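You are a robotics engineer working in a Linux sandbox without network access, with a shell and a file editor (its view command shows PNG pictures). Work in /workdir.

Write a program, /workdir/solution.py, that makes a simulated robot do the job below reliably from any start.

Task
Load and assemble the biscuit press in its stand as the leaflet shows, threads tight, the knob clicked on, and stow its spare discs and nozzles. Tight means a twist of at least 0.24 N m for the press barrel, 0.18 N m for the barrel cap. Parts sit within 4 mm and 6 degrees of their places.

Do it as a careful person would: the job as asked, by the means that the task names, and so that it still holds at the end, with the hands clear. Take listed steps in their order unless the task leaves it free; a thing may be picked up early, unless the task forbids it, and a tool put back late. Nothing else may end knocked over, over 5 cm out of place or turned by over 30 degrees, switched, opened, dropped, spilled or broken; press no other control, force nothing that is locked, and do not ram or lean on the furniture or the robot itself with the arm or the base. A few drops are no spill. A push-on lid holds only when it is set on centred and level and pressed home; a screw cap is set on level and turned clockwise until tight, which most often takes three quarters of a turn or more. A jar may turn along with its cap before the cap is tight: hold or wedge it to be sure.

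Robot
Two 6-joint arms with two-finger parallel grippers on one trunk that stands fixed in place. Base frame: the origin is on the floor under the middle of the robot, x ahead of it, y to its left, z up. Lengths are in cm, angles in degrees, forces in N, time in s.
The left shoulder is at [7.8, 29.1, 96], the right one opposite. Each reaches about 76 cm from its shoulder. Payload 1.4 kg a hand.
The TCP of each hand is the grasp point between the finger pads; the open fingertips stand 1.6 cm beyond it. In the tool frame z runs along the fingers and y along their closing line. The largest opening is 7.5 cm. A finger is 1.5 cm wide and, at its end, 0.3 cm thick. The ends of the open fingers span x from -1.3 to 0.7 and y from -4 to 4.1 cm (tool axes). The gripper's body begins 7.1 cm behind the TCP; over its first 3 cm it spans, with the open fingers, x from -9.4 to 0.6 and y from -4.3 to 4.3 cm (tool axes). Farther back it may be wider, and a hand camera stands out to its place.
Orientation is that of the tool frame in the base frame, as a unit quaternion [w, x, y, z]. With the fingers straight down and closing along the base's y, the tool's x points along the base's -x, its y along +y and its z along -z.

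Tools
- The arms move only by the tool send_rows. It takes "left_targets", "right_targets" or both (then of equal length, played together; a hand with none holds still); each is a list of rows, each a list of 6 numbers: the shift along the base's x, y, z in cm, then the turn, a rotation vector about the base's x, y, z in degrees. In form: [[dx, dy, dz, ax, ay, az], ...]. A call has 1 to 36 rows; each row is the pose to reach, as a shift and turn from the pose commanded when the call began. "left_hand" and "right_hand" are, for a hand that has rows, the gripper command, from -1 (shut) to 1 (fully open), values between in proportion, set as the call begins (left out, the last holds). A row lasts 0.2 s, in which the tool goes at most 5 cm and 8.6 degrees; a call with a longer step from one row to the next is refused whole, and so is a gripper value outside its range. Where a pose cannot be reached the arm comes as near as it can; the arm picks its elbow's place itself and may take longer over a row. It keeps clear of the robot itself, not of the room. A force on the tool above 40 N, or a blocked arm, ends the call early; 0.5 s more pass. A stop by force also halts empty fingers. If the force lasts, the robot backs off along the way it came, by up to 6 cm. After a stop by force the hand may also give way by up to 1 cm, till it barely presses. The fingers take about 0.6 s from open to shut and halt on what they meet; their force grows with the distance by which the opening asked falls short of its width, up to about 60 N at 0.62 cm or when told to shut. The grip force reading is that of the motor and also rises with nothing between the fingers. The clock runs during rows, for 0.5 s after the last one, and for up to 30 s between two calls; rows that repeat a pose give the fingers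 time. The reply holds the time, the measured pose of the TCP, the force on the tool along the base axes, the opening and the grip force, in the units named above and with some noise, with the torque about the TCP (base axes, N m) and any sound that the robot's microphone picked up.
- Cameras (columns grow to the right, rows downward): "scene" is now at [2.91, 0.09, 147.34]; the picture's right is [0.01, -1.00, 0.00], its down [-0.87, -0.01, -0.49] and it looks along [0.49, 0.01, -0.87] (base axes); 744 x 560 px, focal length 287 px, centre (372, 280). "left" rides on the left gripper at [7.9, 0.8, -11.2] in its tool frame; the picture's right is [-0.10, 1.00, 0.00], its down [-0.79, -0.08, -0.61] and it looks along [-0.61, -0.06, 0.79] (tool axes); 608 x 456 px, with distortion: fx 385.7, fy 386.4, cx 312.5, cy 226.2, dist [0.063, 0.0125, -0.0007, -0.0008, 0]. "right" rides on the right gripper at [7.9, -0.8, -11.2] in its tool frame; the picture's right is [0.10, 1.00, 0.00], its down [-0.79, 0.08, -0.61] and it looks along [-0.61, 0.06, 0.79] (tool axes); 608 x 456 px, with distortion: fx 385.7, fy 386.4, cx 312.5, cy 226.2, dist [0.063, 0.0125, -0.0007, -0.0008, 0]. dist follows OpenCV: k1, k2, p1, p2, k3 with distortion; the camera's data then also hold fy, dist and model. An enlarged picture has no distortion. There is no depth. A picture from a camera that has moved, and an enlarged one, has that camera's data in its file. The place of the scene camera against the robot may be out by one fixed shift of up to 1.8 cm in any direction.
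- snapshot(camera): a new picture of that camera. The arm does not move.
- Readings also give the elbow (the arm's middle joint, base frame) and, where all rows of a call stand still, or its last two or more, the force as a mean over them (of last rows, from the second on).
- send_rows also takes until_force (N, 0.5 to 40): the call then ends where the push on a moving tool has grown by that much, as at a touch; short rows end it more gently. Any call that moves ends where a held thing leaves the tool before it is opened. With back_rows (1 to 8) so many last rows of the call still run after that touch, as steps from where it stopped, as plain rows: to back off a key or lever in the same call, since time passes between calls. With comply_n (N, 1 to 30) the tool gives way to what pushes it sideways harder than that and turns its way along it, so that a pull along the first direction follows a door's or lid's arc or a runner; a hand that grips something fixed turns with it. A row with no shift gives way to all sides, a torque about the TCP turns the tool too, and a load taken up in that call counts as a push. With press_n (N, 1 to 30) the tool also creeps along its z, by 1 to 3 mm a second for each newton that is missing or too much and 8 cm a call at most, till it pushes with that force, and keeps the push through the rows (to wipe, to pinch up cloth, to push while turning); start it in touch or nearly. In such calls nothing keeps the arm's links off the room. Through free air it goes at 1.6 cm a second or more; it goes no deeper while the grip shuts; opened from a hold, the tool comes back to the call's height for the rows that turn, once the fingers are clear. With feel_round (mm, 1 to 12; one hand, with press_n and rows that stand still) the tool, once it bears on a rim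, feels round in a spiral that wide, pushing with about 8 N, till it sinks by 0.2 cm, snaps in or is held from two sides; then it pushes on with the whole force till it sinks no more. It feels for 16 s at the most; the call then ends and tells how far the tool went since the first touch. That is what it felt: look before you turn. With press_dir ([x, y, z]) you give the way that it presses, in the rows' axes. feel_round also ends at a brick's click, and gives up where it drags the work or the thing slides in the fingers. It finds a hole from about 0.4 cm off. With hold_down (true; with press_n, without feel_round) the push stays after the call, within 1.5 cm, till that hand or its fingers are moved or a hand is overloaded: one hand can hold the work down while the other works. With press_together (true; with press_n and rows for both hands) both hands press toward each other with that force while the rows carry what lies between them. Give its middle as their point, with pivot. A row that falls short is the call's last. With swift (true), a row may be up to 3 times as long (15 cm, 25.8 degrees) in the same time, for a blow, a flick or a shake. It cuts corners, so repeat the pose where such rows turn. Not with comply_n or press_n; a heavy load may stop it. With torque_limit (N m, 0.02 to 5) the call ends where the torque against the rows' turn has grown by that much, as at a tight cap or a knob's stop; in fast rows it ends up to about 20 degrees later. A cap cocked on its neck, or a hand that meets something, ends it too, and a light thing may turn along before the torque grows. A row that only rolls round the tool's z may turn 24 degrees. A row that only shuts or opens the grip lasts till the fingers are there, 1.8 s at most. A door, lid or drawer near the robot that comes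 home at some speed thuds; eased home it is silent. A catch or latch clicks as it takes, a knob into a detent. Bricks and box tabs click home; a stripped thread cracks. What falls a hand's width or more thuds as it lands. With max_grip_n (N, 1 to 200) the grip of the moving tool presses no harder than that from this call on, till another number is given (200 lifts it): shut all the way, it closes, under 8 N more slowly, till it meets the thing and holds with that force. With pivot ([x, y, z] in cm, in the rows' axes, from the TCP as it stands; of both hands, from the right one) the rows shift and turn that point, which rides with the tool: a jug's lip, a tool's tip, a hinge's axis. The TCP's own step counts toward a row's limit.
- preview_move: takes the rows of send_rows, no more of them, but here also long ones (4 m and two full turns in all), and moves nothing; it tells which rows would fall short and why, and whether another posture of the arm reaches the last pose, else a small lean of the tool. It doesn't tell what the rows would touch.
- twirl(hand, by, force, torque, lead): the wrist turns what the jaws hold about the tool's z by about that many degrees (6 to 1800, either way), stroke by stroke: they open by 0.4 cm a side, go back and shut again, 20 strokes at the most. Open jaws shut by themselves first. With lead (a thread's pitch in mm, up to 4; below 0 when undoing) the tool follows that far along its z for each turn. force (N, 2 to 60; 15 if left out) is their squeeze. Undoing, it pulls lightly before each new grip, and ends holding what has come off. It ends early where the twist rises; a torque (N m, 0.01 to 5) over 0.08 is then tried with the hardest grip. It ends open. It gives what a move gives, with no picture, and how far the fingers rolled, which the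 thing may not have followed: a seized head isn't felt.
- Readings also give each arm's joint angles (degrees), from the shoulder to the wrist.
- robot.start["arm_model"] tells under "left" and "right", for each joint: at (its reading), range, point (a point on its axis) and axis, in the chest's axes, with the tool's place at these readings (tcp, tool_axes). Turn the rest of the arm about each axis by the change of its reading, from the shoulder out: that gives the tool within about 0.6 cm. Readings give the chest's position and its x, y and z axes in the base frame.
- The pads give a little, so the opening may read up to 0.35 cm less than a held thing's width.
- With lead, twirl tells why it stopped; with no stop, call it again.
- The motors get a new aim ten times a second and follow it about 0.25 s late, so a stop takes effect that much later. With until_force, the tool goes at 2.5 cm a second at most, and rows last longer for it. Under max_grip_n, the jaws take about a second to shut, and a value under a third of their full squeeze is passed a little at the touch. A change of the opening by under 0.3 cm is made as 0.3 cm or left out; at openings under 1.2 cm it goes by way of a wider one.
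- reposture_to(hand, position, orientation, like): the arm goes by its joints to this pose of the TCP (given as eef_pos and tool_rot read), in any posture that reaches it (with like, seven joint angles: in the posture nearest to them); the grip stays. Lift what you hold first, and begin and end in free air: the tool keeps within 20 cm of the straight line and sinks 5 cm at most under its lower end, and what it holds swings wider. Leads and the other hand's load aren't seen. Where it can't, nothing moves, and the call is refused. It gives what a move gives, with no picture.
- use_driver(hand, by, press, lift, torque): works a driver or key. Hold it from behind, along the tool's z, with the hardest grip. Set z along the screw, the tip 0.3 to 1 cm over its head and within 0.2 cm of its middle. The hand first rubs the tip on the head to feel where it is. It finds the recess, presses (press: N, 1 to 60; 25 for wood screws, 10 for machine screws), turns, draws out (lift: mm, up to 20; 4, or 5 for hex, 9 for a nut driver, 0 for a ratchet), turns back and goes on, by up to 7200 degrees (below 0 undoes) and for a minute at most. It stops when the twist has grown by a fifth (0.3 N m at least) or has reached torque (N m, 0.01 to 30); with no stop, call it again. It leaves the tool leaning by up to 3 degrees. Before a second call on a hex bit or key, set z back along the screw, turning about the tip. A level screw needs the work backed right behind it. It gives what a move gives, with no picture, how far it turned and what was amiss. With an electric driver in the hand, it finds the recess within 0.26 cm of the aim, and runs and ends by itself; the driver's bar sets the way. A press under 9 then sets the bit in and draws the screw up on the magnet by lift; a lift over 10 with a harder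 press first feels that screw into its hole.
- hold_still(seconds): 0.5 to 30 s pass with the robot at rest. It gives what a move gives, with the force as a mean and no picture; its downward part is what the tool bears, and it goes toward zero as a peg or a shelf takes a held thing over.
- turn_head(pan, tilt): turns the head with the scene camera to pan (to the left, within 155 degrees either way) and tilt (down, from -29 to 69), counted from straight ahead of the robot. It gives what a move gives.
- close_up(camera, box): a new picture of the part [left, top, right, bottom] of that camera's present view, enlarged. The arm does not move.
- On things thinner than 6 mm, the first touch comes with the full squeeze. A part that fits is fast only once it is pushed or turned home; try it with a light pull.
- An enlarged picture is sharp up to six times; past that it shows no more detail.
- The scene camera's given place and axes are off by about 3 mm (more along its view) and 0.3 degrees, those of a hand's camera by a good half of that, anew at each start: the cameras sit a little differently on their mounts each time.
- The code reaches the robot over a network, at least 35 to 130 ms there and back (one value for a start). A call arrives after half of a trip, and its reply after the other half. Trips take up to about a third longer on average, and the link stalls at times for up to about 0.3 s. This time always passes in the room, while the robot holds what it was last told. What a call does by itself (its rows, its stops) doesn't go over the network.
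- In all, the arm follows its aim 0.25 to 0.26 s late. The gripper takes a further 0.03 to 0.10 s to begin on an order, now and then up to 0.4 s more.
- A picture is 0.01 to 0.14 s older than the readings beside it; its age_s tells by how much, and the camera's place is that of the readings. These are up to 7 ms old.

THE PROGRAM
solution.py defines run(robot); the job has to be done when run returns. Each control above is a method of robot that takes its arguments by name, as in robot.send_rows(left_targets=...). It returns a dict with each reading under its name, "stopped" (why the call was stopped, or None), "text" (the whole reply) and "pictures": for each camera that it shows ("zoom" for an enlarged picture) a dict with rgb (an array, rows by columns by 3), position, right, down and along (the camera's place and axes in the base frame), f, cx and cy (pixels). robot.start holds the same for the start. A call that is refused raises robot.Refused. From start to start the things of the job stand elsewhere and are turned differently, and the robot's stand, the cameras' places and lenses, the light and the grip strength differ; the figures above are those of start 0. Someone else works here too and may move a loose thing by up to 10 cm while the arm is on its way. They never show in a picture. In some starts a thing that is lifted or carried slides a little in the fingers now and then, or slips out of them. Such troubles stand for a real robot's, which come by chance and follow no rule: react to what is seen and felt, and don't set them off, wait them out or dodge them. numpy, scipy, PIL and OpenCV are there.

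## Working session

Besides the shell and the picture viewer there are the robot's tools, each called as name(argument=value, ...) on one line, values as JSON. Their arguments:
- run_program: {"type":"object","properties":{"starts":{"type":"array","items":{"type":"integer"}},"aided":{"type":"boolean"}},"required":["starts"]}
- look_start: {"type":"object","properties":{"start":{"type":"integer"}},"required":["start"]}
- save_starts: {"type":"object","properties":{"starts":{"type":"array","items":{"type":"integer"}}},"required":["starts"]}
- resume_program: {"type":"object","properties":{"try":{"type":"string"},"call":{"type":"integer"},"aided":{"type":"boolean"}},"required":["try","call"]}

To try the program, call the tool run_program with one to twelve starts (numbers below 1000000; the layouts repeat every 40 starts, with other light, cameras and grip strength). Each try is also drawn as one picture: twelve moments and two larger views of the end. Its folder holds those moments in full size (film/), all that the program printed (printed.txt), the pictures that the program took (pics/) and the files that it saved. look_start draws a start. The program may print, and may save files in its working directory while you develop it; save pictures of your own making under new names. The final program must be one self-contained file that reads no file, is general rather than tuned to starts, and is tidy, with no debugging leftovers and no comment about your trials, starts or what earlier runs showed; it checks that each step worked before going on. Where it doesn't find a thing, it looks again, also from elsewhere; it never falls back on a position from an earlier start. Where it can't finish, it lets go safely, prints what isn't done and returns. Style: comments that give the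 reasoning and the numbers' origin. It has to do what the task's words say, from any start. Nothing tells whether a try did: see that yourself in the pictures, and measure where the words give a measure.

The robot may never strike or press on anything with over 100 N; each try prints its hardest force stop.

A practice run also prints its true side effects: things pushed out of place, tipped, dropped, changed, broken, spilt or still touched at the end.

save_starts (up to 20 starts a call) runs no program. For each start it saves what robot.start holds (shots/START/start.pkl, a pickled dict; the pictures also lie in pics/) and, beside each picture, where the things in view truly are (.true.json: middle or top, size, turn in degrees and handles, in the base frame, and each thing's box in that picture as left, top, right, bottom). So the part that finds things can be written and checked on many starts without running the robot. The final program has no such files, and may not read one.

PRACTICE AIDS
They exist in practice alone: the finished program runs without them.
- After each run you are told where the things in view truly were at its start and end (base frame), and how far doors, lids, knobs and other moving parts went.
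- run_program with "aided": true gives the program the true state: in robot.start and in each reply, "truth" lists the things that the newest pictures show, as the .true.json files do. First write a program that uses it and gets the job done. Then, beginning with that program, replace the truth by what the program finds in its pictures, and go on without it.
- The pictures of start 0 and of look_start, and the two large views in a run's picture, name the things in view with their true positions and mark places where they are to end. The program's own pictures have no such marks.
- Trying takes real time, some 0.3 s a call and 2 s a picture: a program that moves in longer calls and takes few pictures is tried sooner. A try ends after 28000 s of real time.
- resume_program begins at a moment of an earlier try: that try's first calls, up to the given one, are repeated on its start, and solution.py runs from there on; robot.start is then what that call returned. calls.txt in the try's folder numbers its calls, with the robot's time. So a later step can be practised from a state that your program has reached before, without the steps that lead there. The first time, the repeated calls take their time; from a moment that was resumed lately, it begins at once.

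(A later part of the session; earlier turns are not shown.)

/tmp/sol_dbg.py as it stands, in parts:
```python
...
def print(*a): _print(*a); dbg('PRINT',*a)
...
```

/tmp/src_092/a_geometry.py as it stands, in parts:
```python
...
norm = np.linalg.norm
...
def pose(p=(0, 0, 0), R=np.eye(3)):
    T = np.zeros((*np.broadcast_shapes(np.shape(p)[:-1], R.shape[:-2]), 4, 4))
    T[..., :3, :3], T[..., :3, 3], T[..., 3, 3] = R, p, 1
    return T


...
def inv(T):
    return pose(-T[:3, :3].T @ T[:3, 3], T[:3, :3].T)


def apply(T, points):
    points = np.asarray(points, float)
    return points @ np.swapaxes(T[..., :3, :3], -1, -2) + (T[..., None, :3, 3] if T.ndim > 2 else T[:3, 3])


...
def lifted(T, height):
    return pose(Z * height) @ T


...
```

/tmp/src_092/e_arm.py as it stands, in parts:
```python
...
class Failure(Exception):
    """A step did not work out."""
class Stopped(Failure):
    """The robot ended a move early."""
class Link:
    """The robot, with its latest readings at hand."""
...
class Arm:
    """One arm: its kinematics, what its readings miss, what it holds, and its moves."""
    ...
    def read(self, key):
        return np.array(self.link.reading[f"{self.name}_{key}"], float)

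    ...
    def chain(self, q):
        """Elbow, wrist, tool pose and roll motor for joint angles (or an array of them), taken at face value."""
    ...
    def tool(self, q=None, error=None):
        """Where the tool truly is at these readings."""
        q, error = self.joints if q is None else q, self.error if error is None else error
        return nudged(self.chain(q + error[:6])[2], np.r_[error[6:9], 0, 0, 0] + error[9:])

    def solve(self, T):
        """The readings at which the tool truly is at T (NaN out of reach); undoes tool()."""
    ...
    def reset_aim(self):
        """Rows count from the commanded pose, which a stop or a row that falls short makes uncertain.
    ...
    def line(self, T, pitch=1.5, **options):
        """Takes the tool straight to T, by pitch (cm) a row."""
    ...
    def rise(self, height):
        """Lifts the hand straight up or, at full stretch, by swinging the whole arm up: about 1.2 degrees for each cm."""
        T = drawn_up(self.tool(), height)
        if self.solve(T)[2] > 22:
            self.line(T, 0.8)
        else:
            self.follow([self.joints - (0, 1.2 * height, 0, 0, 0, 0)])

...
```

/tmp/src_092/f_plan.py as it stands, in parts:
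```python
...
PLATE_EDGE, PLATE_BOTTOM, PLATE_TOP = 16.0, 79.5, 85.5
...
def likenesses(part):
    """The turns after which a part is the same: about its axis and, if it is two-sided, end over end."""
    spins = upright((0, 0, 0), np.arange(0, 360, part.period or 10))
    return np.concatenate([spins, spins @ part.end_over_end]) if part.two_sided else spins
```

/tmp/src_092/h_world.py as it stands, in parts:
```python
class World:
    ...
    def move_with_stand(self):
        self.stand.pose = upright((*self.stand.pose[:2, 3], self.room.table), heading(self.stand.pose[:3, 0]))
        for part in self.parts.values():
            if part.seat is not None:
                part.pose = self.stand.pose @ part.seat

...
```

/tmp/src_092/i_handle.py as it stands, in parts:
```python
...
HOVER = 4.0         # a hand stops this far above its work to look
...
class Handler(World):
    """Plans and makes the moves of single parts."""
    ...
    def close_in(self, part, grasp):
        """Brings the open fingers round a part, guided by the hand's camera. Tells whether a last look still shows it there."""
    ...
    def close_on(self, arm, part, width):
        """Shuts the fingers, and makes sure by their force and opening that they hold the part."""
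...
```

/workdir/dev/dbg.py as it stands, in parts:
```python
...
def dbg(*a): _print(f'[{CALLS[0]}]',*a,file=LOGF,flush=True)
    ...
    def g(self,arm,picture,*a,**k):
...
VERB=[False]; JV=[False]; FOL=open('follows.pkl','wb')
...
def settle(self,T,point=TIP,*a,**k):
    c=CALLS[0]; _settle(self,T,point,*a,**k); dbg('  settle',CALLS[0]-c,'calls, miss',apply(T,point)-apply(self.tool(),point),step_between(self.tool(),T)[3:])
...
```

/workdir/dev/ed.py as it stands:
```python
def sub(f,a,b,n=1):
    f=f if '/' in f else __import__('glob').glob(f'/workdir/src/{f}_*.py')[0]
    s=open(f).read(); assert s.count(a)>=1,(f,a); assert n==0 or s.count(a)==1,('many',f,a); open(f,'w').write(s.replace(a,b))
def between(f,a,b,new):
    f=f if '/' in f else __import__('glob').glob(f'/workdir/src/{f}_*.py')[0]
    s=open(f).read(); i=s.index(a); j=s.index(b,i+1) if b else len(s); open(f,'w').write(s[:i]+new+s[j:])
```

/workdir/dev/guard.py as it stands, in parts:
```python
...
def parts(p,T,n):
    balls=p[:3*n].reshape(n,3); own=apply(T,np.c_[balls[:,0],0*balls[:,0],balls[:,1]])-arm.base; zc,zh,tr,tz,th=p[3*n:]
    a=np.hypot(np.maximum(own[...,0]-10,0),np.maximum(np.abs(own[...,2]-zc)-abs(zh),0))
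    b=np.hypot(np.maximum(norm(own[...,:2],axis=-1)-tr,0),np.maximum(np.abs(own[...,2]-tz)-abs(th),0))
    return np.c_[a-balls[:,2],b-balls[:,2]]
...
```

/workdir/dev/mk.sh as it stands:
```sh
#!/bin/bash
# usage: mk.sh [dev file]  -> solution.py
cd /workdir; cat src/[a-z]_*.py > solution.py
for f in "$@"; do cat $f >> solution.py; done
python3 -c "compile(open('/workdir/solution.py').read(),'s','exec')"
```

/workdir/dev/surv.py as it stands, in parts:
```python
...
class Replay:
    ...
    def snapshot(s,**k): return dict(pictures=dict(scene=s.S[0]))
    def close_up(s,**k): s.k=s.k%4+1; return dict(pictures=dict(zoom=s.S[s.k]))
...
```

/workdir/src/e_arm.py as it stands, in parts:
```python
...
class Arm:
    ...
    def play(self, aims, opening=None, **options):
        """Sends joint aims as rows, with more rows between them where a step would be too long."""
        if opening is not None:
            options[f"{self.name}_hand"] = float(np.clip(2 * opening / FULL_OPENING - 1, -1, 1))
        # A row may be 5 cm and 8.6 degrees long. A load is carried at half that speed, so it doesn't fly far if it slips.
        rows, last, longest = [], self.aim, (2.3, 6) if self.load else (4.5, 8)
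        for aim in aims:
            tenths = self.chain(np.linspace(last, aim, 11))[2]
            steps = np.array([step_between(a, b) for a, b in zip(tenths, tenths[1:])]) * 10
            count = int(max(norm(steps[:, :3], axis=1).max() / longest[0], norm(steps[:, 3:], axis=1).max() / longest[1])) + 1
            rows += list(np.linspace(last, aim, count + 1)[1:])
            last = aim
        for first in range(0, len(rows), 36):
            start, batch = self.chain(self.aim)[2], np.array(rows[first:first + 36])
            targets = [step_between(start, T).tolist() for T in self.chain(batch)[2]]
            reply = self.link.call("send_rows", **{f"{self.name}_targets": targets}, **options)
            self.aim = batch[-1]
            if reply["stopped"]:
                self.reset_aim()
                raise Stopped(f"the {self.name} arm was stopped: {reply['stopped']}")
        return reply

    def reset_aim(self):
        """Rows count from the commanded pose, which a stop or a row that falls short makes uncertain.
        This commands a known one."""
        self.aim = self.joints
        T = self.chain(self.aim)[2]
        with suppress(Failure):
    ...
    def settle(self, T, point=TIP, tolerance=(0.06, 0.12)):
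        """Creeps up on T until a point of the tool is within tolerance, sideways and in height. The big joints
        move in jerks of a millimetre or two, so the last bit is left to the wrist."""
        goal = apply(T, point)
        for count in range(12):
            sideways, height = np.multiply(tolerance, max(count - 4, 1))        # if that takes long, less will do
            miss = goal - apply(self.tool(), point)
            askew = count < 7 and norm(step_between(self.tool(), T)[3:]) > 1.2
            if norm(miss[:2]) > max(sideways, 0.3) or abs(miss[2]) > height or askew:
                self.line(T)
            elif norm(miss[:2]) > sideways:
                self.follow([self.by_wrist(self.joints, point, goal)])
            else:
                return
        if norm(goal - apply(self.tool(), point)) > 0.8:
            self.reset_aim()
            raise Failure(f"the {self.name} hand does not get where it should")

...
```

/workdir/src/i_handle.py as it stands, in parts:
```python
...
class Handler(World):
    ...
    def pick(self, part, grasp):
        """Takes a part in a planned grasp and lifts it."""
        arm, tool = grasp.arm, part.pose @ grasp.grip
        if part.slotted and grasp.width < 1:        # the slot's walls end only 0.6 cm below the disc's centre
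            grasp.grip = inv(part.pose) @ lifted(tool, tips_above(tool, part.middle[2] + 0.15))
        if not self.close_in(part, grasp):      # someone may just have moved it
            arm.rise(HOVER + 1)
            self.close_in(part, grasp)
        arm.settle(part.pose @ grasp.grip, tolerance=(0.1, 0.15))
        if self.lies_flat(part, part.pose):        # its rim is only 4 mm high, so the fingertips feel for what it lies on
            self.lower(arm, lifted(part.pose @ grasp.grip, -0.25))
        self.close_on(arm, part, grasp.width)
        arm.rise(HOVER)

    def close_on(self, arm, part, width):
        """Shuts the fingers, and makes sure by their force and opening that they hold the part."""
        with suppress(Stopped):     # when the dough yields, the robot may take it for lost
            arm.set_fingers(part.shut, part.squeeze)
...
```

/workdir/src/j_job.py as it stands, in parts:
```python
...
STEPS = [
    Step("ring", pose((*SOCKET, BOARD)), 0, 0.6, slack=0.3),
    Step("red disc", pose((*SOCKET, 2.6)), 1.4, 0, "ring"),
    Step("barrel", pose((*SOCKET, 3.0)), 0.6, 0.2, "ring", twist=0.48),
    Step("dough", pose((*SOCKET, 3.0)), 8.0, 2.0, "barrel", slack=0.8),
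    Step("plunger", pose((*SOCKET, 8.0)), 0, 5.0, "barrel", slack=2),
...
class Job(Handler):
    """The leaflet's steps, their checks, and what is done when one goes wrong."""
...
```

resume_program(try="094_start50699", call=19, aided=true)

```text
start 50699: the program ran to its end; ended at 91 s after 21 calls; force stops 0; side effects: none; picture: runs/096_start50699/film.png
truly, at the start (base frame, cm): press stand middle [30.1, -0.8, 74.9], turned -93.0 degrees; six-sided end ring middle [20.1, 13.2, 73.8], turned 3.0 degrees; pattern disc middle [37.1, -16.3, 75.4], turned -91.0 degrees; pattern disc middle [39.0, -23.6, 76.4], turned -91.0 degrees; pattern disc middle [34.6, -23.5, 76.4], turned -91.0 degrees; chilled dough roll middle [17.4, -1.2, 75.9], turned 81.0 degrees; plunger middle [35.2, 14.2, 77.6], turned 5.0 degrees; piping nozzle middle [23.7, -27.6, 74.9], turned 96.0 degrees; piping nozzle middle [19.1, -19.5, 74.9], turned 81.0 degrees; press barrel middle [39.1, 23.8, 75.3], turned -81.0 degrees; barrel cap middle [28.0, 27.2, 73.7], turned -177.0 degrees; plunger knob middle [18.0, 24.6, 74.4], turned -145.0 degrees; drying block middle [37.0, -20.1, 74.4], turned -91.0 degrees; leaflet middle [53.5, -1.1, 86.3], turned -90.0 degrees; saucer middle [17.4, -1.2, 73.6], turned 81.0 degrees; tub lid middle [36.0, 54.5, 74.7], turned -90.0 degrees
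truly, at the end (base frame, cm): press stand middle [30.1, -0.8, 74.9], turned -93.0 degrees; six-sided end ring middle [20.1, 13.2, 73.8], turned 3.0 degrees; pattern disc middle [37.1, -16.3, 75.4], turned -91.0 degrees; pattern disc middle [39.0, -23.6, 76.4], turned -91.0 degrees; pattern disc middle [34.6, -23.5, 76.4], turned -91.0 degrees; chilled dough roll middle [17.4, -1.2, 75.9], turned 81.0 degrees; plunger middle [35.2, 14.2, 77.6], turned 5.0 degrees; piping nozzle middle [23.7, -27.6, 74.9], turned 96.0 degrees; piping nozzle middle [19.1, -19.5, 74.9], turned 81.0 degrees; press barrel middle [39.1, 23.8, 75.3], turned -81.0 degrees; barrel cap middle [28.0, 27.2, 73.7], turned -177.0 degrees; plunger knob middle [18.0, 24.6, 74.4], turned -145.0 degrees; pineapple biscuit middle [23.2, 48.6, 74.5], turned 170.0 degrees; pineapple biscuit middle [23.2, 54.5, 74.5], turned 130.0 degrees; pineapple biscuit middle [17.4, 54.5, 74.5], turned -110.0 degrees; biscuit sheet middle [20.3, 54.5, 73.4], turned -90.0 degrees
At the dough: the fingers did not close on the dough.
Stopped early: no recovery.
Not done: dough, plunger, cap, knob, blue disc, yellow disc, first nozzle, second nozzle.
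```

```bash
cd /workdir; cp /tmp/solution_092.py solution.py; d=$(ls -d runs/096*); cut -c1-400 $d/dbg.txt | head -70
```

```text
[21] PICK right 14.7 tool [17.09 -1.16 78.41] x [-0.78  0.14  0.61] z [-0.6   0.11 -0.79] read [17.98 -1.17 78.18]
[22]   fingers 5.5 -> 5.51 0.0
[23]    follow at [20.   -1.62 81.97] miss [-0.09 -0.04  0.17 -0.09  0.45 -0.26] F [ 0.5  0.2 -1.2]
[24]   sight dough True sc 0.60 0.60/0.60 col 0.94 seen 19 cam [-0.12 -0.21 -0.43  0.29 -0.4  -0.03] body [-0.   -0.14  0.01 -0.02  0.19  0.11]
[25]    follow at [18.11 -1.46 79.65] miss [-0.07 -0.   -0.01  0.    0.14  0.19] F [-1.6 -0.7  0.6]
[25]   settle 1 calls, miss [-0.07 -0.   -0.  ] [0.   0.14 0.19]
[26]    follow at [16.2  -1.05 77.18] miss [-0.06 -0.08 -0.04 -0.06  0.28  0.24] F [ 0.5 -0.4 -0.4]
[27]   sight dough True sc 0.60 0.60/0.60 col 0.93 seen 13 cam [ 0.04 -0.07  0.06 -0.09  0.02  0.03] body [-0.16  0.14 -0.    0.02 -0.01 -0.01]
[28]    follow at [16.18 -1.12 77.31] miss [-0.1   0.09  0.15  0.17  0.55 -0.34] F [-1.2 -0.8  0.2]
[29]    follow at [15.95 -1.05 77.13] miss [ 0.01  0.05  0.01  0.14 -0.16  0.03] F [-0.4 -1.3 -0.3]
[29]   settle 2 calls, miss [0.01 0.05 0.01] [ 0.14 -0.16  0.03]
[30]   fingers 2.7 -> 4.61 6.8
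[30] PRINT At the dough: the fingers did not close on the dough.
[30] PRINT Stopped early: no recovery.
[33]   fingers 6.11 -> 6.08 0.0
[34]    follow at [17.27 -1.39 79.01] miss [ 0.23  0.03  0.15  0.1  -0.58 -0.13] F [ 0.9 -0.2  0. ]
[35]    follow at [18.79 -1.64 80.92] miss [ 0.05 -0.01  0.09  0.16  0.01  0.  ] F [-0.5  0.2 -0.2]
[36]    follow at [20.26 -1.87 82.95] miss [ 0.09 -0.02 -0.03  0.15 -0.38 -0.1 ] F [-0.3  0.3 -0.4]
[37]    follow at [21.8  -2.11 84.95] miss [ 0.05 -0.   -0.   -0.07 -0.05  0.05] F [ 0.6  1.5 -0.5]
[38]    follow at [ 22.05 -48.03 101.36] miss [ 0.17 -0.08 -0.48  0.63  0.77  0.09] F [-1.2  0.6 -1.4]
[38] PRINT Not done: dough, plunger, cap, knob, blue disc, yellow disc, first nozzle, second nozzle.
[38] TIMES {'reposture_to': [2.0, 1.0], 'send_rows': [15.0, 16.0], 'snapshot': [2.0, 1.0]} cpu 1 wall 19
```

```bash
cd /workdir; cat >> dev/exp19.py <<'E'
_plan=Handler.plan
def pl(self,*a,**k):
    arms=self.arms; self.arms=[x for x in arms if x.name=='left']
    try: return _plan(self,*a,**k)
    finally: self.arms=arms
Handler.plan=pl
E
dev/mk.sh dev/dbg.py dev/exp11.py dev/exp19.py
```

```text
(no output)
```

resume_program(try="094_start50699", call=19, aided=true)

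```text
start 50699: the program ran to its end; ended at 104 s after 27 calls; force stops 0; side effects: none; picture: runs/097_start50699/film.png
truly, at the start (base frame, cm): press stand middle [30.1, -0.8, 74.9], turned -93.0 degrees; six-sided end ring middle [20.1, 13.2, 73.8], turned 3.0 degrees; pattern disc middle [37.1, -16.3, 75.4], turned -91.0 degrees; pattern disc middle [39.0, -23.6, 76.4], turned -91.0 degrees; pattern disc middle [34.6, -23.5, 76.4], turned -91.0 degrees; chilled dough roll middle [17.4, -1.2, 75.9], turned 81.0 degrees; plunger middle [35.2, 14.2, 77.6], turned 5.0 degrees; piping nozzle middle [23.7, -27.6, 74.9], turned 96.0 degrees; piping nozzle middle [19.1, -19.5, 74.9], turned 81.0 degrees; press barrel middle [39.1, 23.8, 75.3], turned -81.0 degrees; barrel cap middle [28.0, 27.2, 73.7], turned -177.0 degrees; plunger knob middle [18.0, 24.6, 74.4], turned -145.0 degrees; drying block middle [37.0, -20.1, 74.4], turned -91.0 degrees; leaflet middle [53.5, -1.1, 86.3], turned -90.0 degrees; saucer middle [17.4, -1.2, 73.6], turned 81.0 degrees; tub lid middle [36.0, 54.5, 74.7], turned -90.0 degrees
truly, at the end (base frame, cm): press stand middle [30.1, -0.8, 74.9], turned -93.0 degrees; six-sided end ring middle [20.1, 13.2, 73.8], turned 3.0 degrees; pattern disc middle [37.1, -16.3, 75.4], turned -91.0 degrees; pattern disc middle [39.0, -23.6, 76.4], turned -91.0 degrees; pattern disc middle [34.6, -23.5, 76.4], turned -91.0 degrees; chilled dough roll middle [19.0, -1.6, 75.9], turned 88.0 degrees; plunger middle [35.2, 14.2, 77.6], turned 5.0 degrees; piping nozzle middle [23.7, -27.6, 74.9], turned 96.0 degrees; piping nozzle middle [19.1, -19.5, 74.9], turned 81.0 degrees; press barrel middle [39.1, 23.8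, 75.3], turned -81.0 degrees; barrel cap middle [28.0, 27.2, 73.7], turned -177.0 degrees; plunger knob middle [18.0, 24.6, 74.4], turned -145.0 degrees; pineapple biscuit middle [23.2, 48.6, 74.5], turned 170.0 degrees; pineapple biscuit middle [23.2, 54.5, 74.5], turned 130.0 degrees; pineapple biscuit middle [17.4, 54.5, 74.5], turned -110.0 degrees; biscuit sheet middle [20.3, 54.5, 73.4], turned -90.0 degrees
At the dough: the left arm was stopped: stopped in row 9 (left hand): the held thing left the tool; the commanded pose is now the measured one.
Stopped early: no recovery.
Not done: dough, plunger, cap, knob, blue disc, yellow disc, first nozzle, second nozzle.
```

```bash
cd /workdir; cp /tmp/solution_092.py solution.py; d=$(ls -d runs/097*); cut -c1-400 $d/dbg.txt | head -70
```

```text
[21] PICK left 15.1 tool [16.78 -1.11 78.57] x [-0.91  0.16  0.38] z [-0.38  0.07 -0.92] read [17.94 -0.71 78.36]
[22]   fingers 5.5 -> 5.51 0.0
[23]    follow at [ 22.28 -47.08 101.  ] miss [ 0.1   0.02 -0.25  0.63 -0.04  0.15] F [ 0.6 -0.8 -0.1]
[24]    follow at [17.88 -0.97 81.88] miss [ 0.32 -0.37  0.22 -0.69 -0.44  0.17] F [-0.9  1.  -0.4]
[25]   sight dough True sc 0.57 0.57/0.57 col 0.89 seen 13 cam [-0.11  0.07 -0.35  0.12 -0.09 -0.03] body [-0.17  0.06  0.01 -0.04 -0.01 -0.4 ]
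[26]    follow at [17.04 -1.04 79.66] miss [-0.01 -0.08 -0.06 -0.36  0.06 -0.43] F [-0.9  1.6  0.1]
[26]   settle 1 calls, miss [-0.02 -0.08 -0.06] [-0.36  0.06 -0.43]
[27]    follow at [16.13 -0.94 77.16] miss [-0.12  0.01 -0.07  0.15  0.26 -0.06] F [-0.5  0.9 -0.2]
[28]   sight dough False sc 0.06 0.06/0.06 col 0.21 seen 16 cam [ 0.01  0.04 -0.05  0.01 -0.   -0.01] body [-0.07 -0.09  0.    0.01 -0.   -0.06]
[29]    follow at [17.88 -1.32 81.83] miss [ 0.25  0.03  0.36 -0.3  -0.74  0.38] F [-0.2  0.7  0. ]
[30]   fingers 5.5 -> 5.51 0.1
[31]    follow at [18.01 -1.27 81.95] miss [ 0.03 -0.03  0.15 -0.15 -0.11  0.12] F [-0.6  0.5 -0.3]
[32]   sight dough True sc 0.58 0.58/0.58 col 0.88 seen 13 cam [-0.05  0.03 -0.2   0.02 -0.04 -0.01] body [ 0.05  0.08  0.01 -0.02 -0.    0.02]
[33]    follow at [16.99 -1.01 79.65] miss [ 0.08 -0.02 -0.05 -0.17 -0.1   0.05] F [-0.2  1.   0.2]
[33]   settle 1 calls, miss [ 0.08 -0.02 -0.05] [-0.17 -0.1   0.05]
[34]    follow at [16.2  -0.8  77.16] miss [-0.14 -0.05 -0.05 -0.04  0.16 -0.01] F [-0.4 -0.4  0.3]
[35]   sight dough False sc 0.08 0.08/0.08 col 0.26 seen 16 cam [ 0.04  0.05  0.02  0.    0.03 -0.  ] body [-0.11 -0.09 -0.    0.01 -0.03 -0.03]
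[36]    follow at [16.11 -0.88 77.24] miss [-0.03  0.03  0.02  0.09  0.09  0.02] F [ 0.4 -0.6  0.2]
[36]   settle 1 calls, miss [-0.05  0.03 -0.13] [ 0.18 -0.19 -0.11]
[37]   fingers 2.7 -> 2.84 4.2
[38] TEXT send_rows stopped in row 9 (left hand): the held thing left the tool; the commanded pose is now the measured one ["left joints allow a turn about the tool's z of: [160.0, -80.0]", 'stopped in row 9 (left hand): the held thing left the tool; the commanded pose is now the measured one']
[38] REPLY 10 2.0s ['stopped in row 9 (left hand): the held thing left the tool; the commanded pose is now the measured one']
[39] PRINT At the dough: the left arm was stopped: stopped in row 9 (left hand): the held thing left the tool; the commanded pose is now the measured one.
[39] PRINT Stopped early: no recovery.
[41]    follow at [19.67 -1.34 85.68] miss [ 0.1  -0.09  0.32 -0.29 -0.22  0.12] F [-1.2  1.9 -1.7]
[42]    follow at [20.56 -1.55 87.9 ] miss [-0.04  0.03 -0.22  0.53  0.19  0.06] F [-0.9  1.2 -1. ]
[44]    follow at [ 22.98  48.99 101.22] miss [ 0.05 -0.03 -0.37 -0.74  0.68 -0.31] F [-1.4  0.1 -0.6]
[44] PRINT Not done: dough, plunger, cap, knob, blue disc, yellow disc, first nozzle, second nozzle.
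[44] TIMES {'reposture_to': [3.0, 1.0], 'send_rows': [18.0, 21.0], 'snapshot': [4.0, 3.0]} cpu 2 wall 26
```

```bash
cd /workdir; cat > dev/probe19b.py <<'E'

np.set_printoptions(precision=2,suppress=True,linewidth=200)
def run(robot):
    open('/workdir/dev/resume.txt').read()
    print('START',robot.start['stopped'],robot.start['text'][:1500])
    pics={n:robot.snapshot(camera=n)['pictures'][n] for n in('left','right')}
    robot.start['pictures']=pics
    link=Link(robot); L=Arm(link,'left')
    def show(tag,r): print(tag,'t',r['t'],'got',L.tool()[:3,3],'aim',L.chain(L.aim)[2][:3,3],'F',L.read('contact_force'),[l[:300] for l in r['text'].split('\n') if not l.startswith(('left_','right_','chest','head','t:')) and 'allow a turn' not in l])
    for row in ([0,0,0,0,0,0],[0,0,1,0,0,0],[0,0,-1,0,0,0],[1,0,0,0,0,0],[-0.5,0,-2.5,0,0,0]):
        print('prev',row,robot.preview_move(left_targets=[row])['text'][:300])
    robot.close_up(camera='scene',box=[280,280,460,420])
    L.reset_aim(); T0=L.tool(); print('T0',T0[:3,3],T0[:3,2],L.joints)
    for k in range(1,6):
        show(f'down {k}',L.line(T0@pose(k*Z)))
    robot.close_up(camera='scene',box=[280,280,460,420])
E
dev/mk.sh dev/probe19b.py
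```

```text
(no output)
```

resume_program(try="092_start50699", call=346, aided=true)

```text
start 50699: the program ran to its end; ended at 877 s after 15 calls; force stops 0; side effects: none; picture: runs/098_start50699/film.png
truly, at the start (base frame, cm): press stand middle [30.1, -0.8, 74.9], turned -93.0 degrees; six-sided end ring middle [20.1, 13.2, 73.8], turned 3.0 degrees; pattern disc middle [37.1, -16.3, 75.4], turned -91.0 degrees; pattern disc middle [39.0, -23.6, 76.4], turned -91.0 degrees; pattern disc middle [34.6, -23.5, 76.4], turned -91.0 degrees; chilled dough roll middle [17.4, -1.2, 75.9], turned 81.0 degrees; plunger middle [35.2, 14.2, 77.6], turned 5.0 degrees; piping nozzle middle [23.7, -27.6, 74.9], turned 96.0 degrees; piping nozzle middle [19.1, -19.5, 74.9], turned 81.0 degrees; press barrel middle [39.1, 23.8, 75.3], turned -81.0 degrees; barrel cap middle [28.0, 27.2, 73.7], turned -177.0 degrees; plunger knob middle [18.0, 24.6, 74.4], turned -145.0 degrees; drying block middle [37.0, -20.1, 74.4], turned -91.0 degrees; leaflet middle [53.5, -1.1, 86.3], turned -90.0 degrees; saucer middle [17.4, -1.2, 73.6], turned 81.0 degrees; tub lid middle [36.0, 54.5, 74.7], turned -90.0 degrees
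truly, at the end (base frame, cm): press stand middle [30.2, -0.8, 74.9], turned -93.0 degrees; six-sided end ring middle [30.4, 5.0, 76.0], turned 24.0 degrees; pattern disc middle [30.4, 5.1, 75.8], turned -57.0 degrees; pattern disc middle [39.0, -23.6, 76.4], turned -91.0 degrees; pattern disc middle [34.6, -23.5, 76.4], turned -91.0 degrees; chilled dough roll middle [17.4, -1.2, 75.9], turned 81.0 degrees; plunger middle [35.2, 14.2, 77.6], turned 5.0 degrees; piping nozzle middle [23.7, -27.6, 74.9], turned 96.0 degrees; piping nozzle middle [19.1, -19.5, 74.9], turned 81.0 degrees; press barrel middle [30.4, 5.0, 81.0], turned -64.0 degrees; barrel cap middle [27.7, 27.3, 73.7], turned -178.0 degrees; plunger knob middle [18.0, 24.6, 74.4], turned -145.0 degrees; saucer middle [17.4, -1.2, 73.6], turned 81.0 degrees; drying block middle [37.0, -20.1, 74.4], turned -91.0 degrees; leaflet middle [53.5, -1.1, 86.3], turned -90.0 degrees
START None t: 869.4
left_eef_pos: [18.39, -0.53, 83.87]
left_tool_rot: [-0.089, 0.01, 0.996, -0.002]
left_contact_force: [1.0, -1.0, 1.2]
left_moment: [-0.05, -0.07, -0.03]
left_opening: 5.47
left_finger_force: 0.0
left_joint angles: [57.3, 29.5, 0.0, 103.1, 52.9, 81.4, 55.7]
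left_elbow: [14.11, 17.39, 119.0]
left hand out of reach, approached as far as the arm can: row 1 (row 1: the arm would meet the robot's body; short by 1.4 cm and 1.0 degrees)
right_eef_pos: [23.35, -47.4, 102.17]
right_tool_rot: [0.048, 0.382, 0.923, -0.019]
right_contact_force: [-0.5, -0.5, 0.5]
right_moment: [-0.01, 0.01, -0.01]
right_opening: 5.94
right_finger_force: 0.1
right_joint angles: [-45.1, -0.9, 0.0, 95.2, 79.8, 89.9, -0.1]
right_elbow: [7.11, -31.09, 122.4]
left joints allow a turn about the tool's z of: [0.0, 0.0]
chest position: [-0.01, 0.01, 95.99]
chest axes: [[1.0, 0.0, 0.0], [0.0, 1.0, 0.0], [0.0, 0.0, 1.0]]
head pan, tilt: [0.0, 58.1]
prev [0, 0, 0, 0, 0, 0] every row is in reach
prev [0, 0, 1, 0, 0, 0] every row is in reach
prev [0, 0, -1, 0, 0, 0] every row is in reach
prev [1, 0, 0, 0, 0, 0] every row is in reach
prev [-0.5, 0, -2.5, 0, 0, 0] left hand would fall short: row 1 (row 1: the arm would meet the robot's body; short by 2.5 cm and 0.0 degrees; no clear posture reaches the last pose from here)
T0 [18.44 -0.42 83.86] [-0.18  0.   -0.98] [ 57.1  29.5 103.1  53.1  81.4  55.7]
down 1 t 872.3 got [18.18 -0.25 82.69] aim [18.39 -0.61 83.04] F [-1.   0.8 -0.7] []
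down 2 t 873.9 got [18.2  -0.4  81.91] aim [18.24 -0.67 82.1 ] F [ 1.2  0.4 -1.5] []
down 3 t 874.9 got [17.8  -0.43 81.34] aim [18.02 -0.69 81.11] F [0.2 0.7 1.1] ["left hand out of reach, approached as far as the arm can: row 2 (row 2: the arm would meet the robot's body; short by 0.5 cm and 0.0 degrees)"]
down 4 t 875.7 got [17.76 -0.42 81.3 ] aim [17.84 -0.63 80.02] F [0.2 0.8 1.3] ["left hand out of reach, approached as far as the arm can: row 1 (row 1: the arm would meet the robot's body; short by 1.4 cm and 2.0 degrees)"]
down 5 t 876.5 got [17.73 -0.37 81.27] aim [17.61 -0.57 78.92] F [-0.4  0.6  1.1] ["left hand out of reach, approached as far as the arm can: row 1 (row 1: the arm would meet the robot's body; short by 0.9 cm and 2.0 degrees)"]
```

```bash
cd /workdir; cp /tmp/solution_092.py solution.py
```

```text
(no output)
```

```bash
cd /workdir; python3 - <<'E'
exec(open('/workdir/dev/ed.py').read())
sub('e','''                raise Stopped(f"the {self.name} arm was stopped: {reply['stopped']}")
        return reply
''','''                raise Stopped(f"the {self.name} arm was stopped: {reply['stopped']}")
            if "out of reach" in reply["text"]:     # such a row ends the call too; a lead of about 1 cm may be all that is cut off
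                self.reset_aim()
                if norm((self.chain(rows[-1])[2] - self.chain(self.aim)[2])[:3, 3]) > 1.2:
                    raise Stopped(f"the {self.name} hand would meet the robot or go out of reach")
                break
        return reply
''')
sub('e','''            raise Failure(f"the {self.name} hand does not get where it should")''','''            raise Stopped(f"the {self.name} hand does not get where it should")''')
sub('i','''        if not self.close_in(part, grasp):      # someone may just have moved it
            arm.rise(HOVER + 1)
            self.close_in(part, grasp)
        arm.settle(part.pose @ grasp.grip, tolerance=(0.1, 0.15))
''','''        try:
            if not self.close_in(part, grasp):      # someone may just have moved it
                arm.rise(HOVER + 1)
                self.close_in(part, grasp)
            arm.settle(part.pose @ grasp.grip, tolerance=(0.1, 0.15))
        except Stopped:
            part.missed.append(tool)
            raise
''')
sub('i','''        self.close_on(arm, part, grasp.width)
        arm.rise(HOVER)
''','''        self.close_on(arm, part, grasp.width)
        under = PLATE_EDGE + arm.error[6] + 0.5 - apply(part.pose, part.corners)[:, 0].min()
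        if under > 0:       # the plate's edge would strip it out of the fingers
            arm.line(pose((min(under, 1.2), 0, 0.5)) @ arm.tool(), 0.4)
        arm.rise(HOVER)
''')
E
cat > dev/exp19b.py <<'E'

_call2=Link.call
def call2(self,control,**k):
    t=self.reading['t']; r=_call2(self,control,**k)
    x=[l[:260] for l in r['text'].split('\n') if not l.startswith(('left_','right_','chest','head','t:')) and 'allow a turn' not in l]
    if control=='send_rows' and x: dbg('REPLY',len(k.get('left_targets',k.get('right_targets'))),f"{r['t']-t:.1f}s",x)
    return r
Link.call=call2
_begin=begin
def begin(cls,robot):
    w=_begin(cls,robot)
    for s in STEPS[:3]:
        p=w.parts[s.name]; p.seat,p.done,p.carrier=s.seat,True,None
    w.move_with_stand()
    w.parts['saucer'].pose=pose((16.33,-1.03,w.room.table)); d=w.parts['dough']; d.pose=lifted(w.parts['saucer'].pose,0.4); d.carrier=w.parts['saucer']
    w.parts['knob'].pose=pose((17.0,24.3,w.room.table))
    for a in w.arms: a.reset_aim()
    w.arms[0].rise(8); dbg([a.name for a in w.arms])
    return w
_pick=Handler.pick
def pk(self,part,g):
    T=part.pose@g.grip; dbg('PICK',g.arm.name,round(g.cost,1),'tool',T[:3,3],'x',T[:3,0],'z',T[:3,2],'read',g.arm.chain(g.arm.solve(T))[2][:3,3]); return _pick(self,part,g)
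Handler.pick=pk
_co3=Job.carry_out
def co3(self,step):
    if step.name!='dough' or self.link.reading['t']>1200: raise RuntimeError('enough')
    _co3(self,step)
Job.carry_out=co3
VERB[0]=True
E
grep -n "self.arms = \|self.arms=" src/*.py; dev/mk.sh dev/dbg.py dev/exp11.py dev/exp19b.py
python3 - <<'E'
import glob
for f in sorted(glob.glob('/workdir/runs/0[89]*_start*/calls.txt')):
    c=[l.split() for l in open(f)]
    s=[int(b[0]) for a,b in zip(c,c[1:]) if b[-1]=='send_rows' and float(b[1])-float(a[1])<0.95 and not (int(b[0])<len(c) and c[int(b[0])][-1]=='reposture_to')]
    if s and len(c)>300: print(f.split('/')[-2],len(s),s[:8])
E
```

```text
src/h_world.py:8:        self.arms = [Arm(self.link, name) for name in ("left", "right")]
085_start67 2 [228, 545]
087_start66 1 [433]
088_start68 1 [510]
088_start72 6 [210, 217, 370, 395, 407, 492]
088_start75 6 [178, 188, 208, 367, 387, 448]
090_start252 1 [799]
092_start50699 148 [297, 345, 346, 347, 348, 349, 350, 351]
092_start71176 3 [247, 432, 524]
098_start50699 5 [297, 345, 346, 359, 360]
```

resume_program(try="092_start50699", call=346, aided=true)

```text
start 50699: the program ran to its end; ended at 982 s after 68 calls; force stops 0; side effects: none; picture: runs/099_start50699/film.png
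truly, at the start (base frame, cm): press stand middle [30.1, -0.8, 74.9], turned -93.0 degrees; six-sided end ring middle [20.1, 13.2, 73.8], turned 3.0 degrees; pattern disc middle [37.1, -16.3, 75.4], turned -91.0 degrees; pattern disc middle [39.0, -23.6, 76.4], turned -91.0 degrees; pattern disc middle [34.6, -23.5, 76.4], turned -91.0 degrees; chilled dough roll middle [17.4, -1.2, 75.9], turned 81.0 degrees; plunger middle [35.2, 14.2, 77.6], turned 5.0 degrees; piping nozzle middle [23.7, -27.6, 74.9], turned 96.0 degrees; piping nozzle middle [19.1, -19.5, 74.9], turned 81.0 degrees; press barrel middle [39.1, 23.8, 75.3], turned -81.0 degrees; barrel cap middle [28.0, 27.2, 73.7], turned -177.0 degrees; plunger knob middle [18.0, 24.6, 74.4], turned -145.0 degrees; drying block middle [37.0, -20.1, 74.4], turned -91.0 degrees; leaflet middle [53.5, -1.1, 86.3], turned -90.0 degrees; saucer middle [17.4, -1.2, 73.6], turned 81.0 degrees; tub lid middle [36.0, 54.5, 74.7], turned -90.0 degrees
truly, at the end (base frame, cm): press stand middle [30.2, -0.8, 74.9], turned -93.0 degrees; six-sided end ring middle [30.5, 5.0, 76.0], turned 24.0 degrees; pattern disc middle [30.4, 5.1, 75.8], turned -57.0 degrees; pattern disc middle [39.0, -23.6, 76.4], turned -91.0 degrees; pattern disc middle [34.6, -23.5, 76.4], turned -91.0 degrees; chilled dough roll middle [30.3, 5.0, 78.5], turned 145.0 degrees; plunger middle [35.2, 14.2, 77.6], turned 5.0 degrees; piping nozzle middle [23.7, -27.6, 74.9], turned 96.0 degrees; piping nozzle middle [19.1, -19.5, 74.9], turned 81.0 degrees; press barrel middle [30.5, 5.0, 81.0], turned -64.0 degrees; barrel cap middle [27.7, 27.3, 73.7], turned -178.0 degrees; plunger knob middle [18.0, 24.6, 74.4], turned -145.0 degrees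; pineapple biscuit middle [23.2, 48.6, 74.5], turned 170.0 degrees; pineapple biscuit middle [23.2, 54.5, 74.5], turned 130.0 degrees; pineapple biscuit middle [17.4, 54.5, 74.5], turned -110.0 degrees; biscuit sheet middle [20.3, 54.5, 73.4], turned -90.0 degrees
At the dough: the fingers did not close on the dough.
Stopped early: enough.
Not done: plunger, cap, knob, blue disc, yellow disc, first nozzle, second nozzle.
```

```bash
cd /workdir; cp /tmp/solution_092.py solution.py; d=$(ls -d runs/099*); cut -c1-260 $d/dbg.txt | grep -v "follow at" | head -80
```

```text
[22] ['left', 'right']
[24] find_missing [] 0.0s
[24] PICK right 14.7 tool [17.09 -1.16 78.41] x [-0.78  0.14  0.61] z [-0.6   0.11 -0.79] read [17.98 -1.17 78.18]
[25]   fingers 5.5 -> 5.54 0.0
[28]   sight dough True sc 0.60 0.60/0.60 col 0.94 seen 19 cam [-0.12 -0.24 -0.49  0.33 -0.38 -0.04] body [ 0.02 -0.12  0.01 -0.03  0.17  0.06]
[30]   settle 2 calls, miss [-0.13 -0.04 -0.11] [ 0.16 -0.06  0.23]
[32]   sight dough True sc 0.48 0.48/0.53 col 0.93 seen 15 cam [ 0.03 -0.    0.11 -0.2  -0.15  0.07] body [-0.22  0.12 -0.01  0.09  0.14  0.03]
[33]   settle 1 calls, miss [-0.08 -0.05 -0.03] [-0.05  0.08  0.21]
[34]   fingers 2.7 -> 4.57 2.1
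[34] PRINT At the dough: the fingers did not close on the dough.
[37]   fingers 6.07 -> 6.08 0.0
[46] look_round {'stand': [29, -1, 75], 'drying': [36, -20, 75], 'saucer': [16, -1, 74], 'cap': [27, 28, 74], 'dough': [16, -1, 76], 'plunge': [34, 14, 78], 'knob': [17, 24, 75], 'blue d': [34, -23, 77], 'yellow': [38, -24, 77], 'first ': [23, -27, 75], 'secon
[48] find_missing [] 0.0s
[48] PICK left 16.8 tool [16.59 -1.12 78.57] x [-0.91  0.16  0.39] z [-0.38  0.07 -0.92] read [17.76 -0.73 78.36]
[49]   fingers 5.5 -> 5.47 0.0
[51]   sight dough True sc 0.59 0.59/0.59 col 0.89 seen 13 cam [-0.14  0.12 -0.46 -0.01 -0.09 -0.02] body [-0.02  0.06  0.01  0.   -0.02  0.23]
[52]   settle 1 calls, miss [-0.12  0.07 -0.19] [-0.02  0.27 -0.05]
[54]   sight dough False sc 0.07 0.07/0.07 col 0.22 seen 16 cam [-0.01  0.04  0.02  0.02  0.   -0.01] body [-0.02 -0.05 -0.    0.   -0.01 -0.03]
[56]   fingers 5.5 -> 5.47 0.0
[58]   sight dough True sc 0.59 0.59/0.59 col 0.89 seen 13 cam [-0.03  0.03 -0.15 -0.04 -0.02  0.  ] body [ 0.04  0.05  0.01  0.01  0.   -0.11]
[59]   settle 1 calls, miss [ 0.05 -0.09  0.02] [-0.04  0.01  0.31]
[61]   sight dough False sc 0.08 0.08/0.08 col 0.24 seen 16 cam [ 0.04  0.03  0.03  0.02  0.02 -0.  ] body [-0.12 -0.08 -0.    0.   -0.03 -0.03]
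[63]   settle 2 calls, miss [-0.07  0.01 -0.02] [ 0.08  0.03 -0.1 ]
[64]   fingers 2.7 -> 2.77 6.7
[66] take ('left', np.float64(16.8), 'tilt', np.float64(23.0)) 1.1s
[68]   sight stand True sc 0.81 0.81/0.80 col 0.95 seen 128 cam [-0.41  0.18  0.23 -0.84 -0.64  0.02] body [ 0.02  0.04 -0.    0.    0.    0.01]
[68]   sight barrel True sc 0.50 0.50/0.50 col 0.60 seen 16 cam [ 0.01 -0.07  0.    0.04 -0.   -0.02] body [-0.    0.01  0.   -0.1   0.01 -0.  ]
[68]   sight_load dough True sc 0.61 0.61/0.58 col 0.96 seen 18 cam [ 0.  0.  0. -0. -0.  0.] body [-0.09 -0.04 -0.06  1.37 -0.97 -0.68]
[70]   settle 2 calls, miss [-0.07 -0.04  0.21] [-0.23  0.19  0.23]
[71]   sight stand True sc 0.81 0.81/0.81 col 0.95 seen 121 cam [-0.04  0.01 -0.01  0.06 -0.03 -0.03] body [ 0.03 -0.03  0.   -0.    0.    0.01]
[71]   sight barrel True sc 0.46 0.46/0.46 col 0.60 seen 15 cam [-0.   -0.02  0.    0.01 -0.01 -0.  ] body [-0.    0.01 -0.   -0.05  0.01 -0.  ]
[71]   sight_load dough True sc 0.47 0.47/0.47 col 0.95 seen 18 cam [-0.  0. -0.  0.  0.  0.] body [-0.02 -0.05  0.01 -0.49  0.27 -0.19]
[71]   settle 0 calls, miss [-0.   -0.03  0.22] [ 0.17 -0.05  0.45]
[78] lower -0.08444457807848949 0.1s
[79]   sight stand True sc 0.80 0.80/0.79 col 0.94 seen 113 cam [-0.04 -0.    0.09  0.01 -0.16  0.04] body [-0.02 -0.01 -0.   -0.    0.   -0.09]
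[79]   sight_load dough True sc 0.39 0.39/0.39 col 0.95 seen 22 cam [ 0. -0.  0. -0. -0.  0.] body [-0.04  0.   -0.01 -0.1   0.39 -1.03]
[79] gauge dough True sc 0.39 load [-5.88 -0.08 10.99] h roll[30.4, 5.1, 86.3]y145t1
[80]   fingers 4.3 -> 4.25 0.1
[82]   sight stand True sc 0.83 0.83/0.82 col 0.95 seen 135 cam [-0.01 -0.03  0.02 -0.04 -0.04 -0.03] body [-0.    0.04 -0.   -0.    0.    0.08]
[82] seated? dough (array([0., 0., 0.]), np.float64(0.0)) 
[82] DONE dough t=975 h roll[30.3, 5.0, 78.5]y145t0
[82] SAVED dough
[82] PRINT Stopped early: enough.
[85] PRINT Not done: plunger, cap, knob, blue disc, yellow disc, first nozzle, second nozzle.
[85] TIMES {'reposture_to': [6.0, 4.0], 'send_rows': [46.0, 79.0], 'snapshot': [10.0, 7.0], 'close_up': [4.0, 3.0]} cpu 6 wall 98
```

```bash
cd /workdir; grep -h "out of reach\|leant" runs/0[5-9]*/dbg.txt | cut -c1-330 | sort | uniq | head -12; grep -l "out of reach\|leant" runs/0[5-9]*/dbg.txt | wc -l
cat > dev/exp19c.py <<'E'
_plan=Handler.plan; NP=[0]
def pl(self,part,source,targets,rise,choice,*a,**k):
    g=_plan(self,part,source,targets,rise,choice,*a,**k); NP[0]+=1
    if NP[0]==1:
        grips,costs,w=choice; best=None
        for A in likenesses(part):
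            for G in grips[costs==0]:
                T=source@A@G; d=norm(T[:3,0]-(-0.99,0,0.13))
                if best is None or d<best[0]: best=(d,A@G)
        g.arm,g.grip=self.arms[0],pose((inv(source)[:3,:3]@np.array([-0.5,0,0])))@best[1]
    return g
Handler.plan=pl
E
dev/mk.sh dev/dbg.py dev/exp11.py dev/exp19b.py dev/exp19c.py
```

```text
[14] TEXT send_rows stopped in row 4 (right hand): the force on the tool passed its limit at 40 N (the readings are from after the stop); the commanded pose is now the measured one ["right hand out of reach, approached as far as the arm can: row 4 (row 4: the arm would meet the robot's body; short by 0.4 cm and 1.0 degrees)", "r
1
```

resume_program(try="092_start50699", call=346, aided=true)

```text
start 50699: the program ran to its end; ended at 1186 s after 196 calls; force stops 0; side effects: none; picture: runs/100_start50699/film.png
truly, at the start (base frame, cm): press stand middle [30.1, -0.8, 74.9], turned -93.0 degrees; six-sided end ring middle [20.1, 13.2, 73.8], turned 3.0 degrees; pattern disc middle [37.1, -16.3, 75.4], turned -91.0 degrees; pattern disc middle [39.0, -23.6, 76.4], turned -91.0 degrees; pattern disc middle [34.6, -23.5, 76.4], turned -91.0 degrees; chilled dough roll middle [17.4, -1.2, 75.9], turned 81.0 degrees; plunger middle [35.2, 14.2, 77.6], turned 5.0 degrees; piping nozzle middle [23.7, -27.6, 74.9], turned 96.0 degrees; piping nozzle middle [19.1, -19.5, 74.9], turned 81.0 degrees; press barrel middle [39.1, 23.8, 75.3], turned -81.0 degrees; barrel cap middle [28.0, 27.2, 73.7], turned -177.0 degrees; plunger knob middle [18.0, 24.6, 74.4], turned -145.0 degrees; drying block middle [37.0, -20.1, 74.4], turned -91.0 degrees; leaflet middle [53.5, -1.1, 86.3], turned -90.0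 degrees; saucer middle [17.4, -1.2, 73.6], turned 81.0 degrees; tub lid middle [36.0, 54.5, 74.7], turned -90.0 degrees
truly, at the end (base frame, cm): press stand middle [30.2, -0.3, 74.9], turned -94.0 degrees; six-sided end ring middle [30.6, 5.5, 76.0], turned 26.0 degrees; pattern disc middle [30.5, 5.6, 75.8], turned -55.0 degrees; pattern disc middle [39.0, -23.6, 76.4], turned -91.0 degrees; pattern disc middle [34.6, -23.5, 76.4], turned -91.0 degrees; chilled dough roll middle [30.6, 5.5, 78.5], turned 128.0 degrees; plunger middle [35.2, 14.2, 77.6], turned 5.0 degrees; piping nozzle middle [23.7, -27.6, 74.9], turned 96.0 degrees; piping nozzle middle [19.1, -19.5, 74.9], turned 81.0 degrees; press barrel middle [30.6, 5.5, 81.0], turned -63.0 degrees; barrel cap middle [27.7, 27.3, 73.7], turned -178.0 degrees; plunger knob middle [18.0, 24.6, 74.4], turned -145.0 degrees; pineapple biscuit middle [23.2, 48.6, 74.5], turned 170.0 degrees; pineapple biscuit middle [23.2, 54.5, 74.5], turned 130.0 degrees; pineapple biscuit middle [17.4, 54.5, 74.5], turned -110.0 degrees; biscuit sheet middle [20.3, 54.5, 73.4], turned -90.0 degrees
At the dough: the left arm cannot reach that far.
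At the dough: the fingers did not close on the dough.
At the dough: the fingers did not close on the dough.
At the dough: the fingers did not close on the dough.
At the dough: the fingers did not close on the dough.
At the dough: the fingers did not close on the dough.
At the dough: the fingers did not close on the dough.
Stopped early: enough.
Not done: plunger, cap, knob, blue disc, yellow disc, first nozzle, second nozzle.
```

```bash
cd /workdir; cp /tmp/solution_092.py solution.py; d=$(ls -d runs/100*); cut -c1-260 $d/dbg.txt | grep  "PICK\|PRINT\|REPLY\|fingers\|DONE\|settle\|TEXT" | head -60
```

```text
[24] PICK left 14.7 tool [15.49 -1.03 74.78] x [-0.99  0.    0.13] z [0.13 0.   0.99] read [nan nan nan]
[25]   fingers 5.5 -> 5.47 0.0
[27]   fingers 7.5 -> 7.49 0.0
[29]   fingers 5.5 -> 5.47 0.1
[29] PRINT At the dough: the left arm cannot reach that far.
[40] PICK right 14.3 tool [17.28 -0.99 78.42] x [-0.78  0.14  0.61] z [-0.6   0.11 -0.79] read [18.18 -1.   78.19]
[41]   fingers 5.5 -> 5.54 0.1
[44]   settle 1 calls, miss [-0.1   0.03 -0.12] [ 0.   -0.03  0.35]
[47]   settle 1 calls, miss [0.01 0.05 0.01] [ 0.   -0.06 -0.1 ]
[48]   fingers 2.7 -> 4.61 3.2
[48] PRINT At the dough: the fingers did not close on the dough.
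[51]   fingers 6.11 -> 6.12 0.0
[62] PICK right 18.5 tool [16.92 -1.16 78.41] x [-0.78  0.13  0.61] z [-0.6   0.1  -0.79] read [17.81 -1.04 78.62]
[63]   fingers 5.5 -> 5.51 0.1
[67]   settle 2 calls, miss [-0.04  0.12  0.04] [-0.26 -0.47  0.59]
[71]   settle 2 calls, miss [0.05 0.02 0.08] [ 0.05 -0.26  0.15]
[72]   fingers 2.7 -> 4.64 8.0
[72] PRINT At the dough: the fingers did not close on the dough.
[75]   fingers 6.14 -> 6.16 0.0
[86] PICK right 18.9 tool [16.99 -1.24 78.42] x [-0.78  0.12  0.61] z [-0.6   0.1  -0.79] read [17.91 -1.05 78.64]
[87]   fingers 5.5 -> 5.47 0.0
[91]   settle 2 calls, miss [0.06 0.07 0.15] [ 0.02 -0.13  0.1 ]
[94]   settle 1 calls, miss [-0.04 -0.02  0.09] [0.2  0.08 0.16]
[95]   fingers 2.7 -> 4.61 6.4
[95] PRINT At the dough: the fingers did not close on the dough.
[98]   fingers 6.11 -> 6.08 0.1
[109] PICK right 22.5 tool [16.92 -1.26 78.42] x [-0.78  0.12  0.61] z [-0.61  0.09 -0.79] read [17.83 -1.03 78.67]
[110]   fingers 5.5 -> 5.47 0.1
[114]   settle 2 calls, miss [-0.07 -0.02 -0.04] [-0.19 -0.47  0.8 ]
[120]   settle 4 calls, miss [0.07 0.06 0.04] [-0.15 -0.48 -0.06]
[121]   fingers 2.7 -> 4.64 6.0
[121] PRINT At the dough: the fingers did not close on the dough.
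[124]   fingers 6.14 -> 6.12 0.1
[135] PICK right 24.5 tool [16.92 -1.3  78.42] x [-0.78  0.11  0.61] z [-0.61  0.09 -0.79] read [17.81 -1.03 78.62]
[136]   fingers 5.5 -> 5.47 0.1
[140]   settle 2 calls, miss [-0.01  0.02 -0.08] [-0.34 -0.3   0.53]
[143]   settle 1 calls, miss [-0.05  0.04  0.1 ] [ 0.09  0.14 -0.11]
[144]   fingers 2.7 -> 4.68 5.3
[144] PRINT At the dough: the fingers did not close on the dough.
[147]   fingers 6.18 -> 6.08 0.0
[158] PICK right 25.1 tool [16.99 -1.31 78.41] x [-0.78  0.1   0.62] z [-0.62  0.08 -0.78] read [17.9  -1.01 78.57]
[159]   fingers 5.5 -> 5.47 0.1
[163]   settle 2 calls, miss [ 0.06 -0.   -0.  ] [-0.09 -0.31  0.46]
[166]   settle 1 calls, miss [0.04 0.01 0.07] [-0.09 -0.13  0.04]
[167]   fingers 2.7 -> 4.64 6.1
[167] PRINT At the dough: the fingers did not close on the dough.
[170]   fingers 6.14 -> 6.12 0.0
[181] PICK left 27.3 tool [16.78 -1.33 78.51] x [-0.85  0.1   0.51] z [-0.51  0.06 -0.86] read [17.88 -0.81 78.51]
[182]   fingers 5.5 -> 5.47 0.1
[185]   settle 1 calls, miss [ 0.03 -0.1  -0.12] [-0.21 -0.18 -0.17]
[189]   settle 2 calls, miss [ 0.05  0.   -0.06] [-0.05 -0.17 -0.08]
[190]   fingers 2.7 -> 2.81 5.5
[196]   settle 1 calls, miss [ 0.08 -0.03  0.16] [-0.18 -0.03  0.13]
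[198]   settle 1 calls, miss [-0.07  0.02  0.16] [0.14 0.39 0.1 ]
[208]   fingers 4.3 -> 4.32 0.0
[210] DONE dough t=1179 h roll[30.6, 5.5, 78.5]y128t0
[210] PRINT Stopped early: enough.
[213] PRINT Not done: plunger, cap, knob, blue disc, yellow disc, first nozzle, second nozzle.
```

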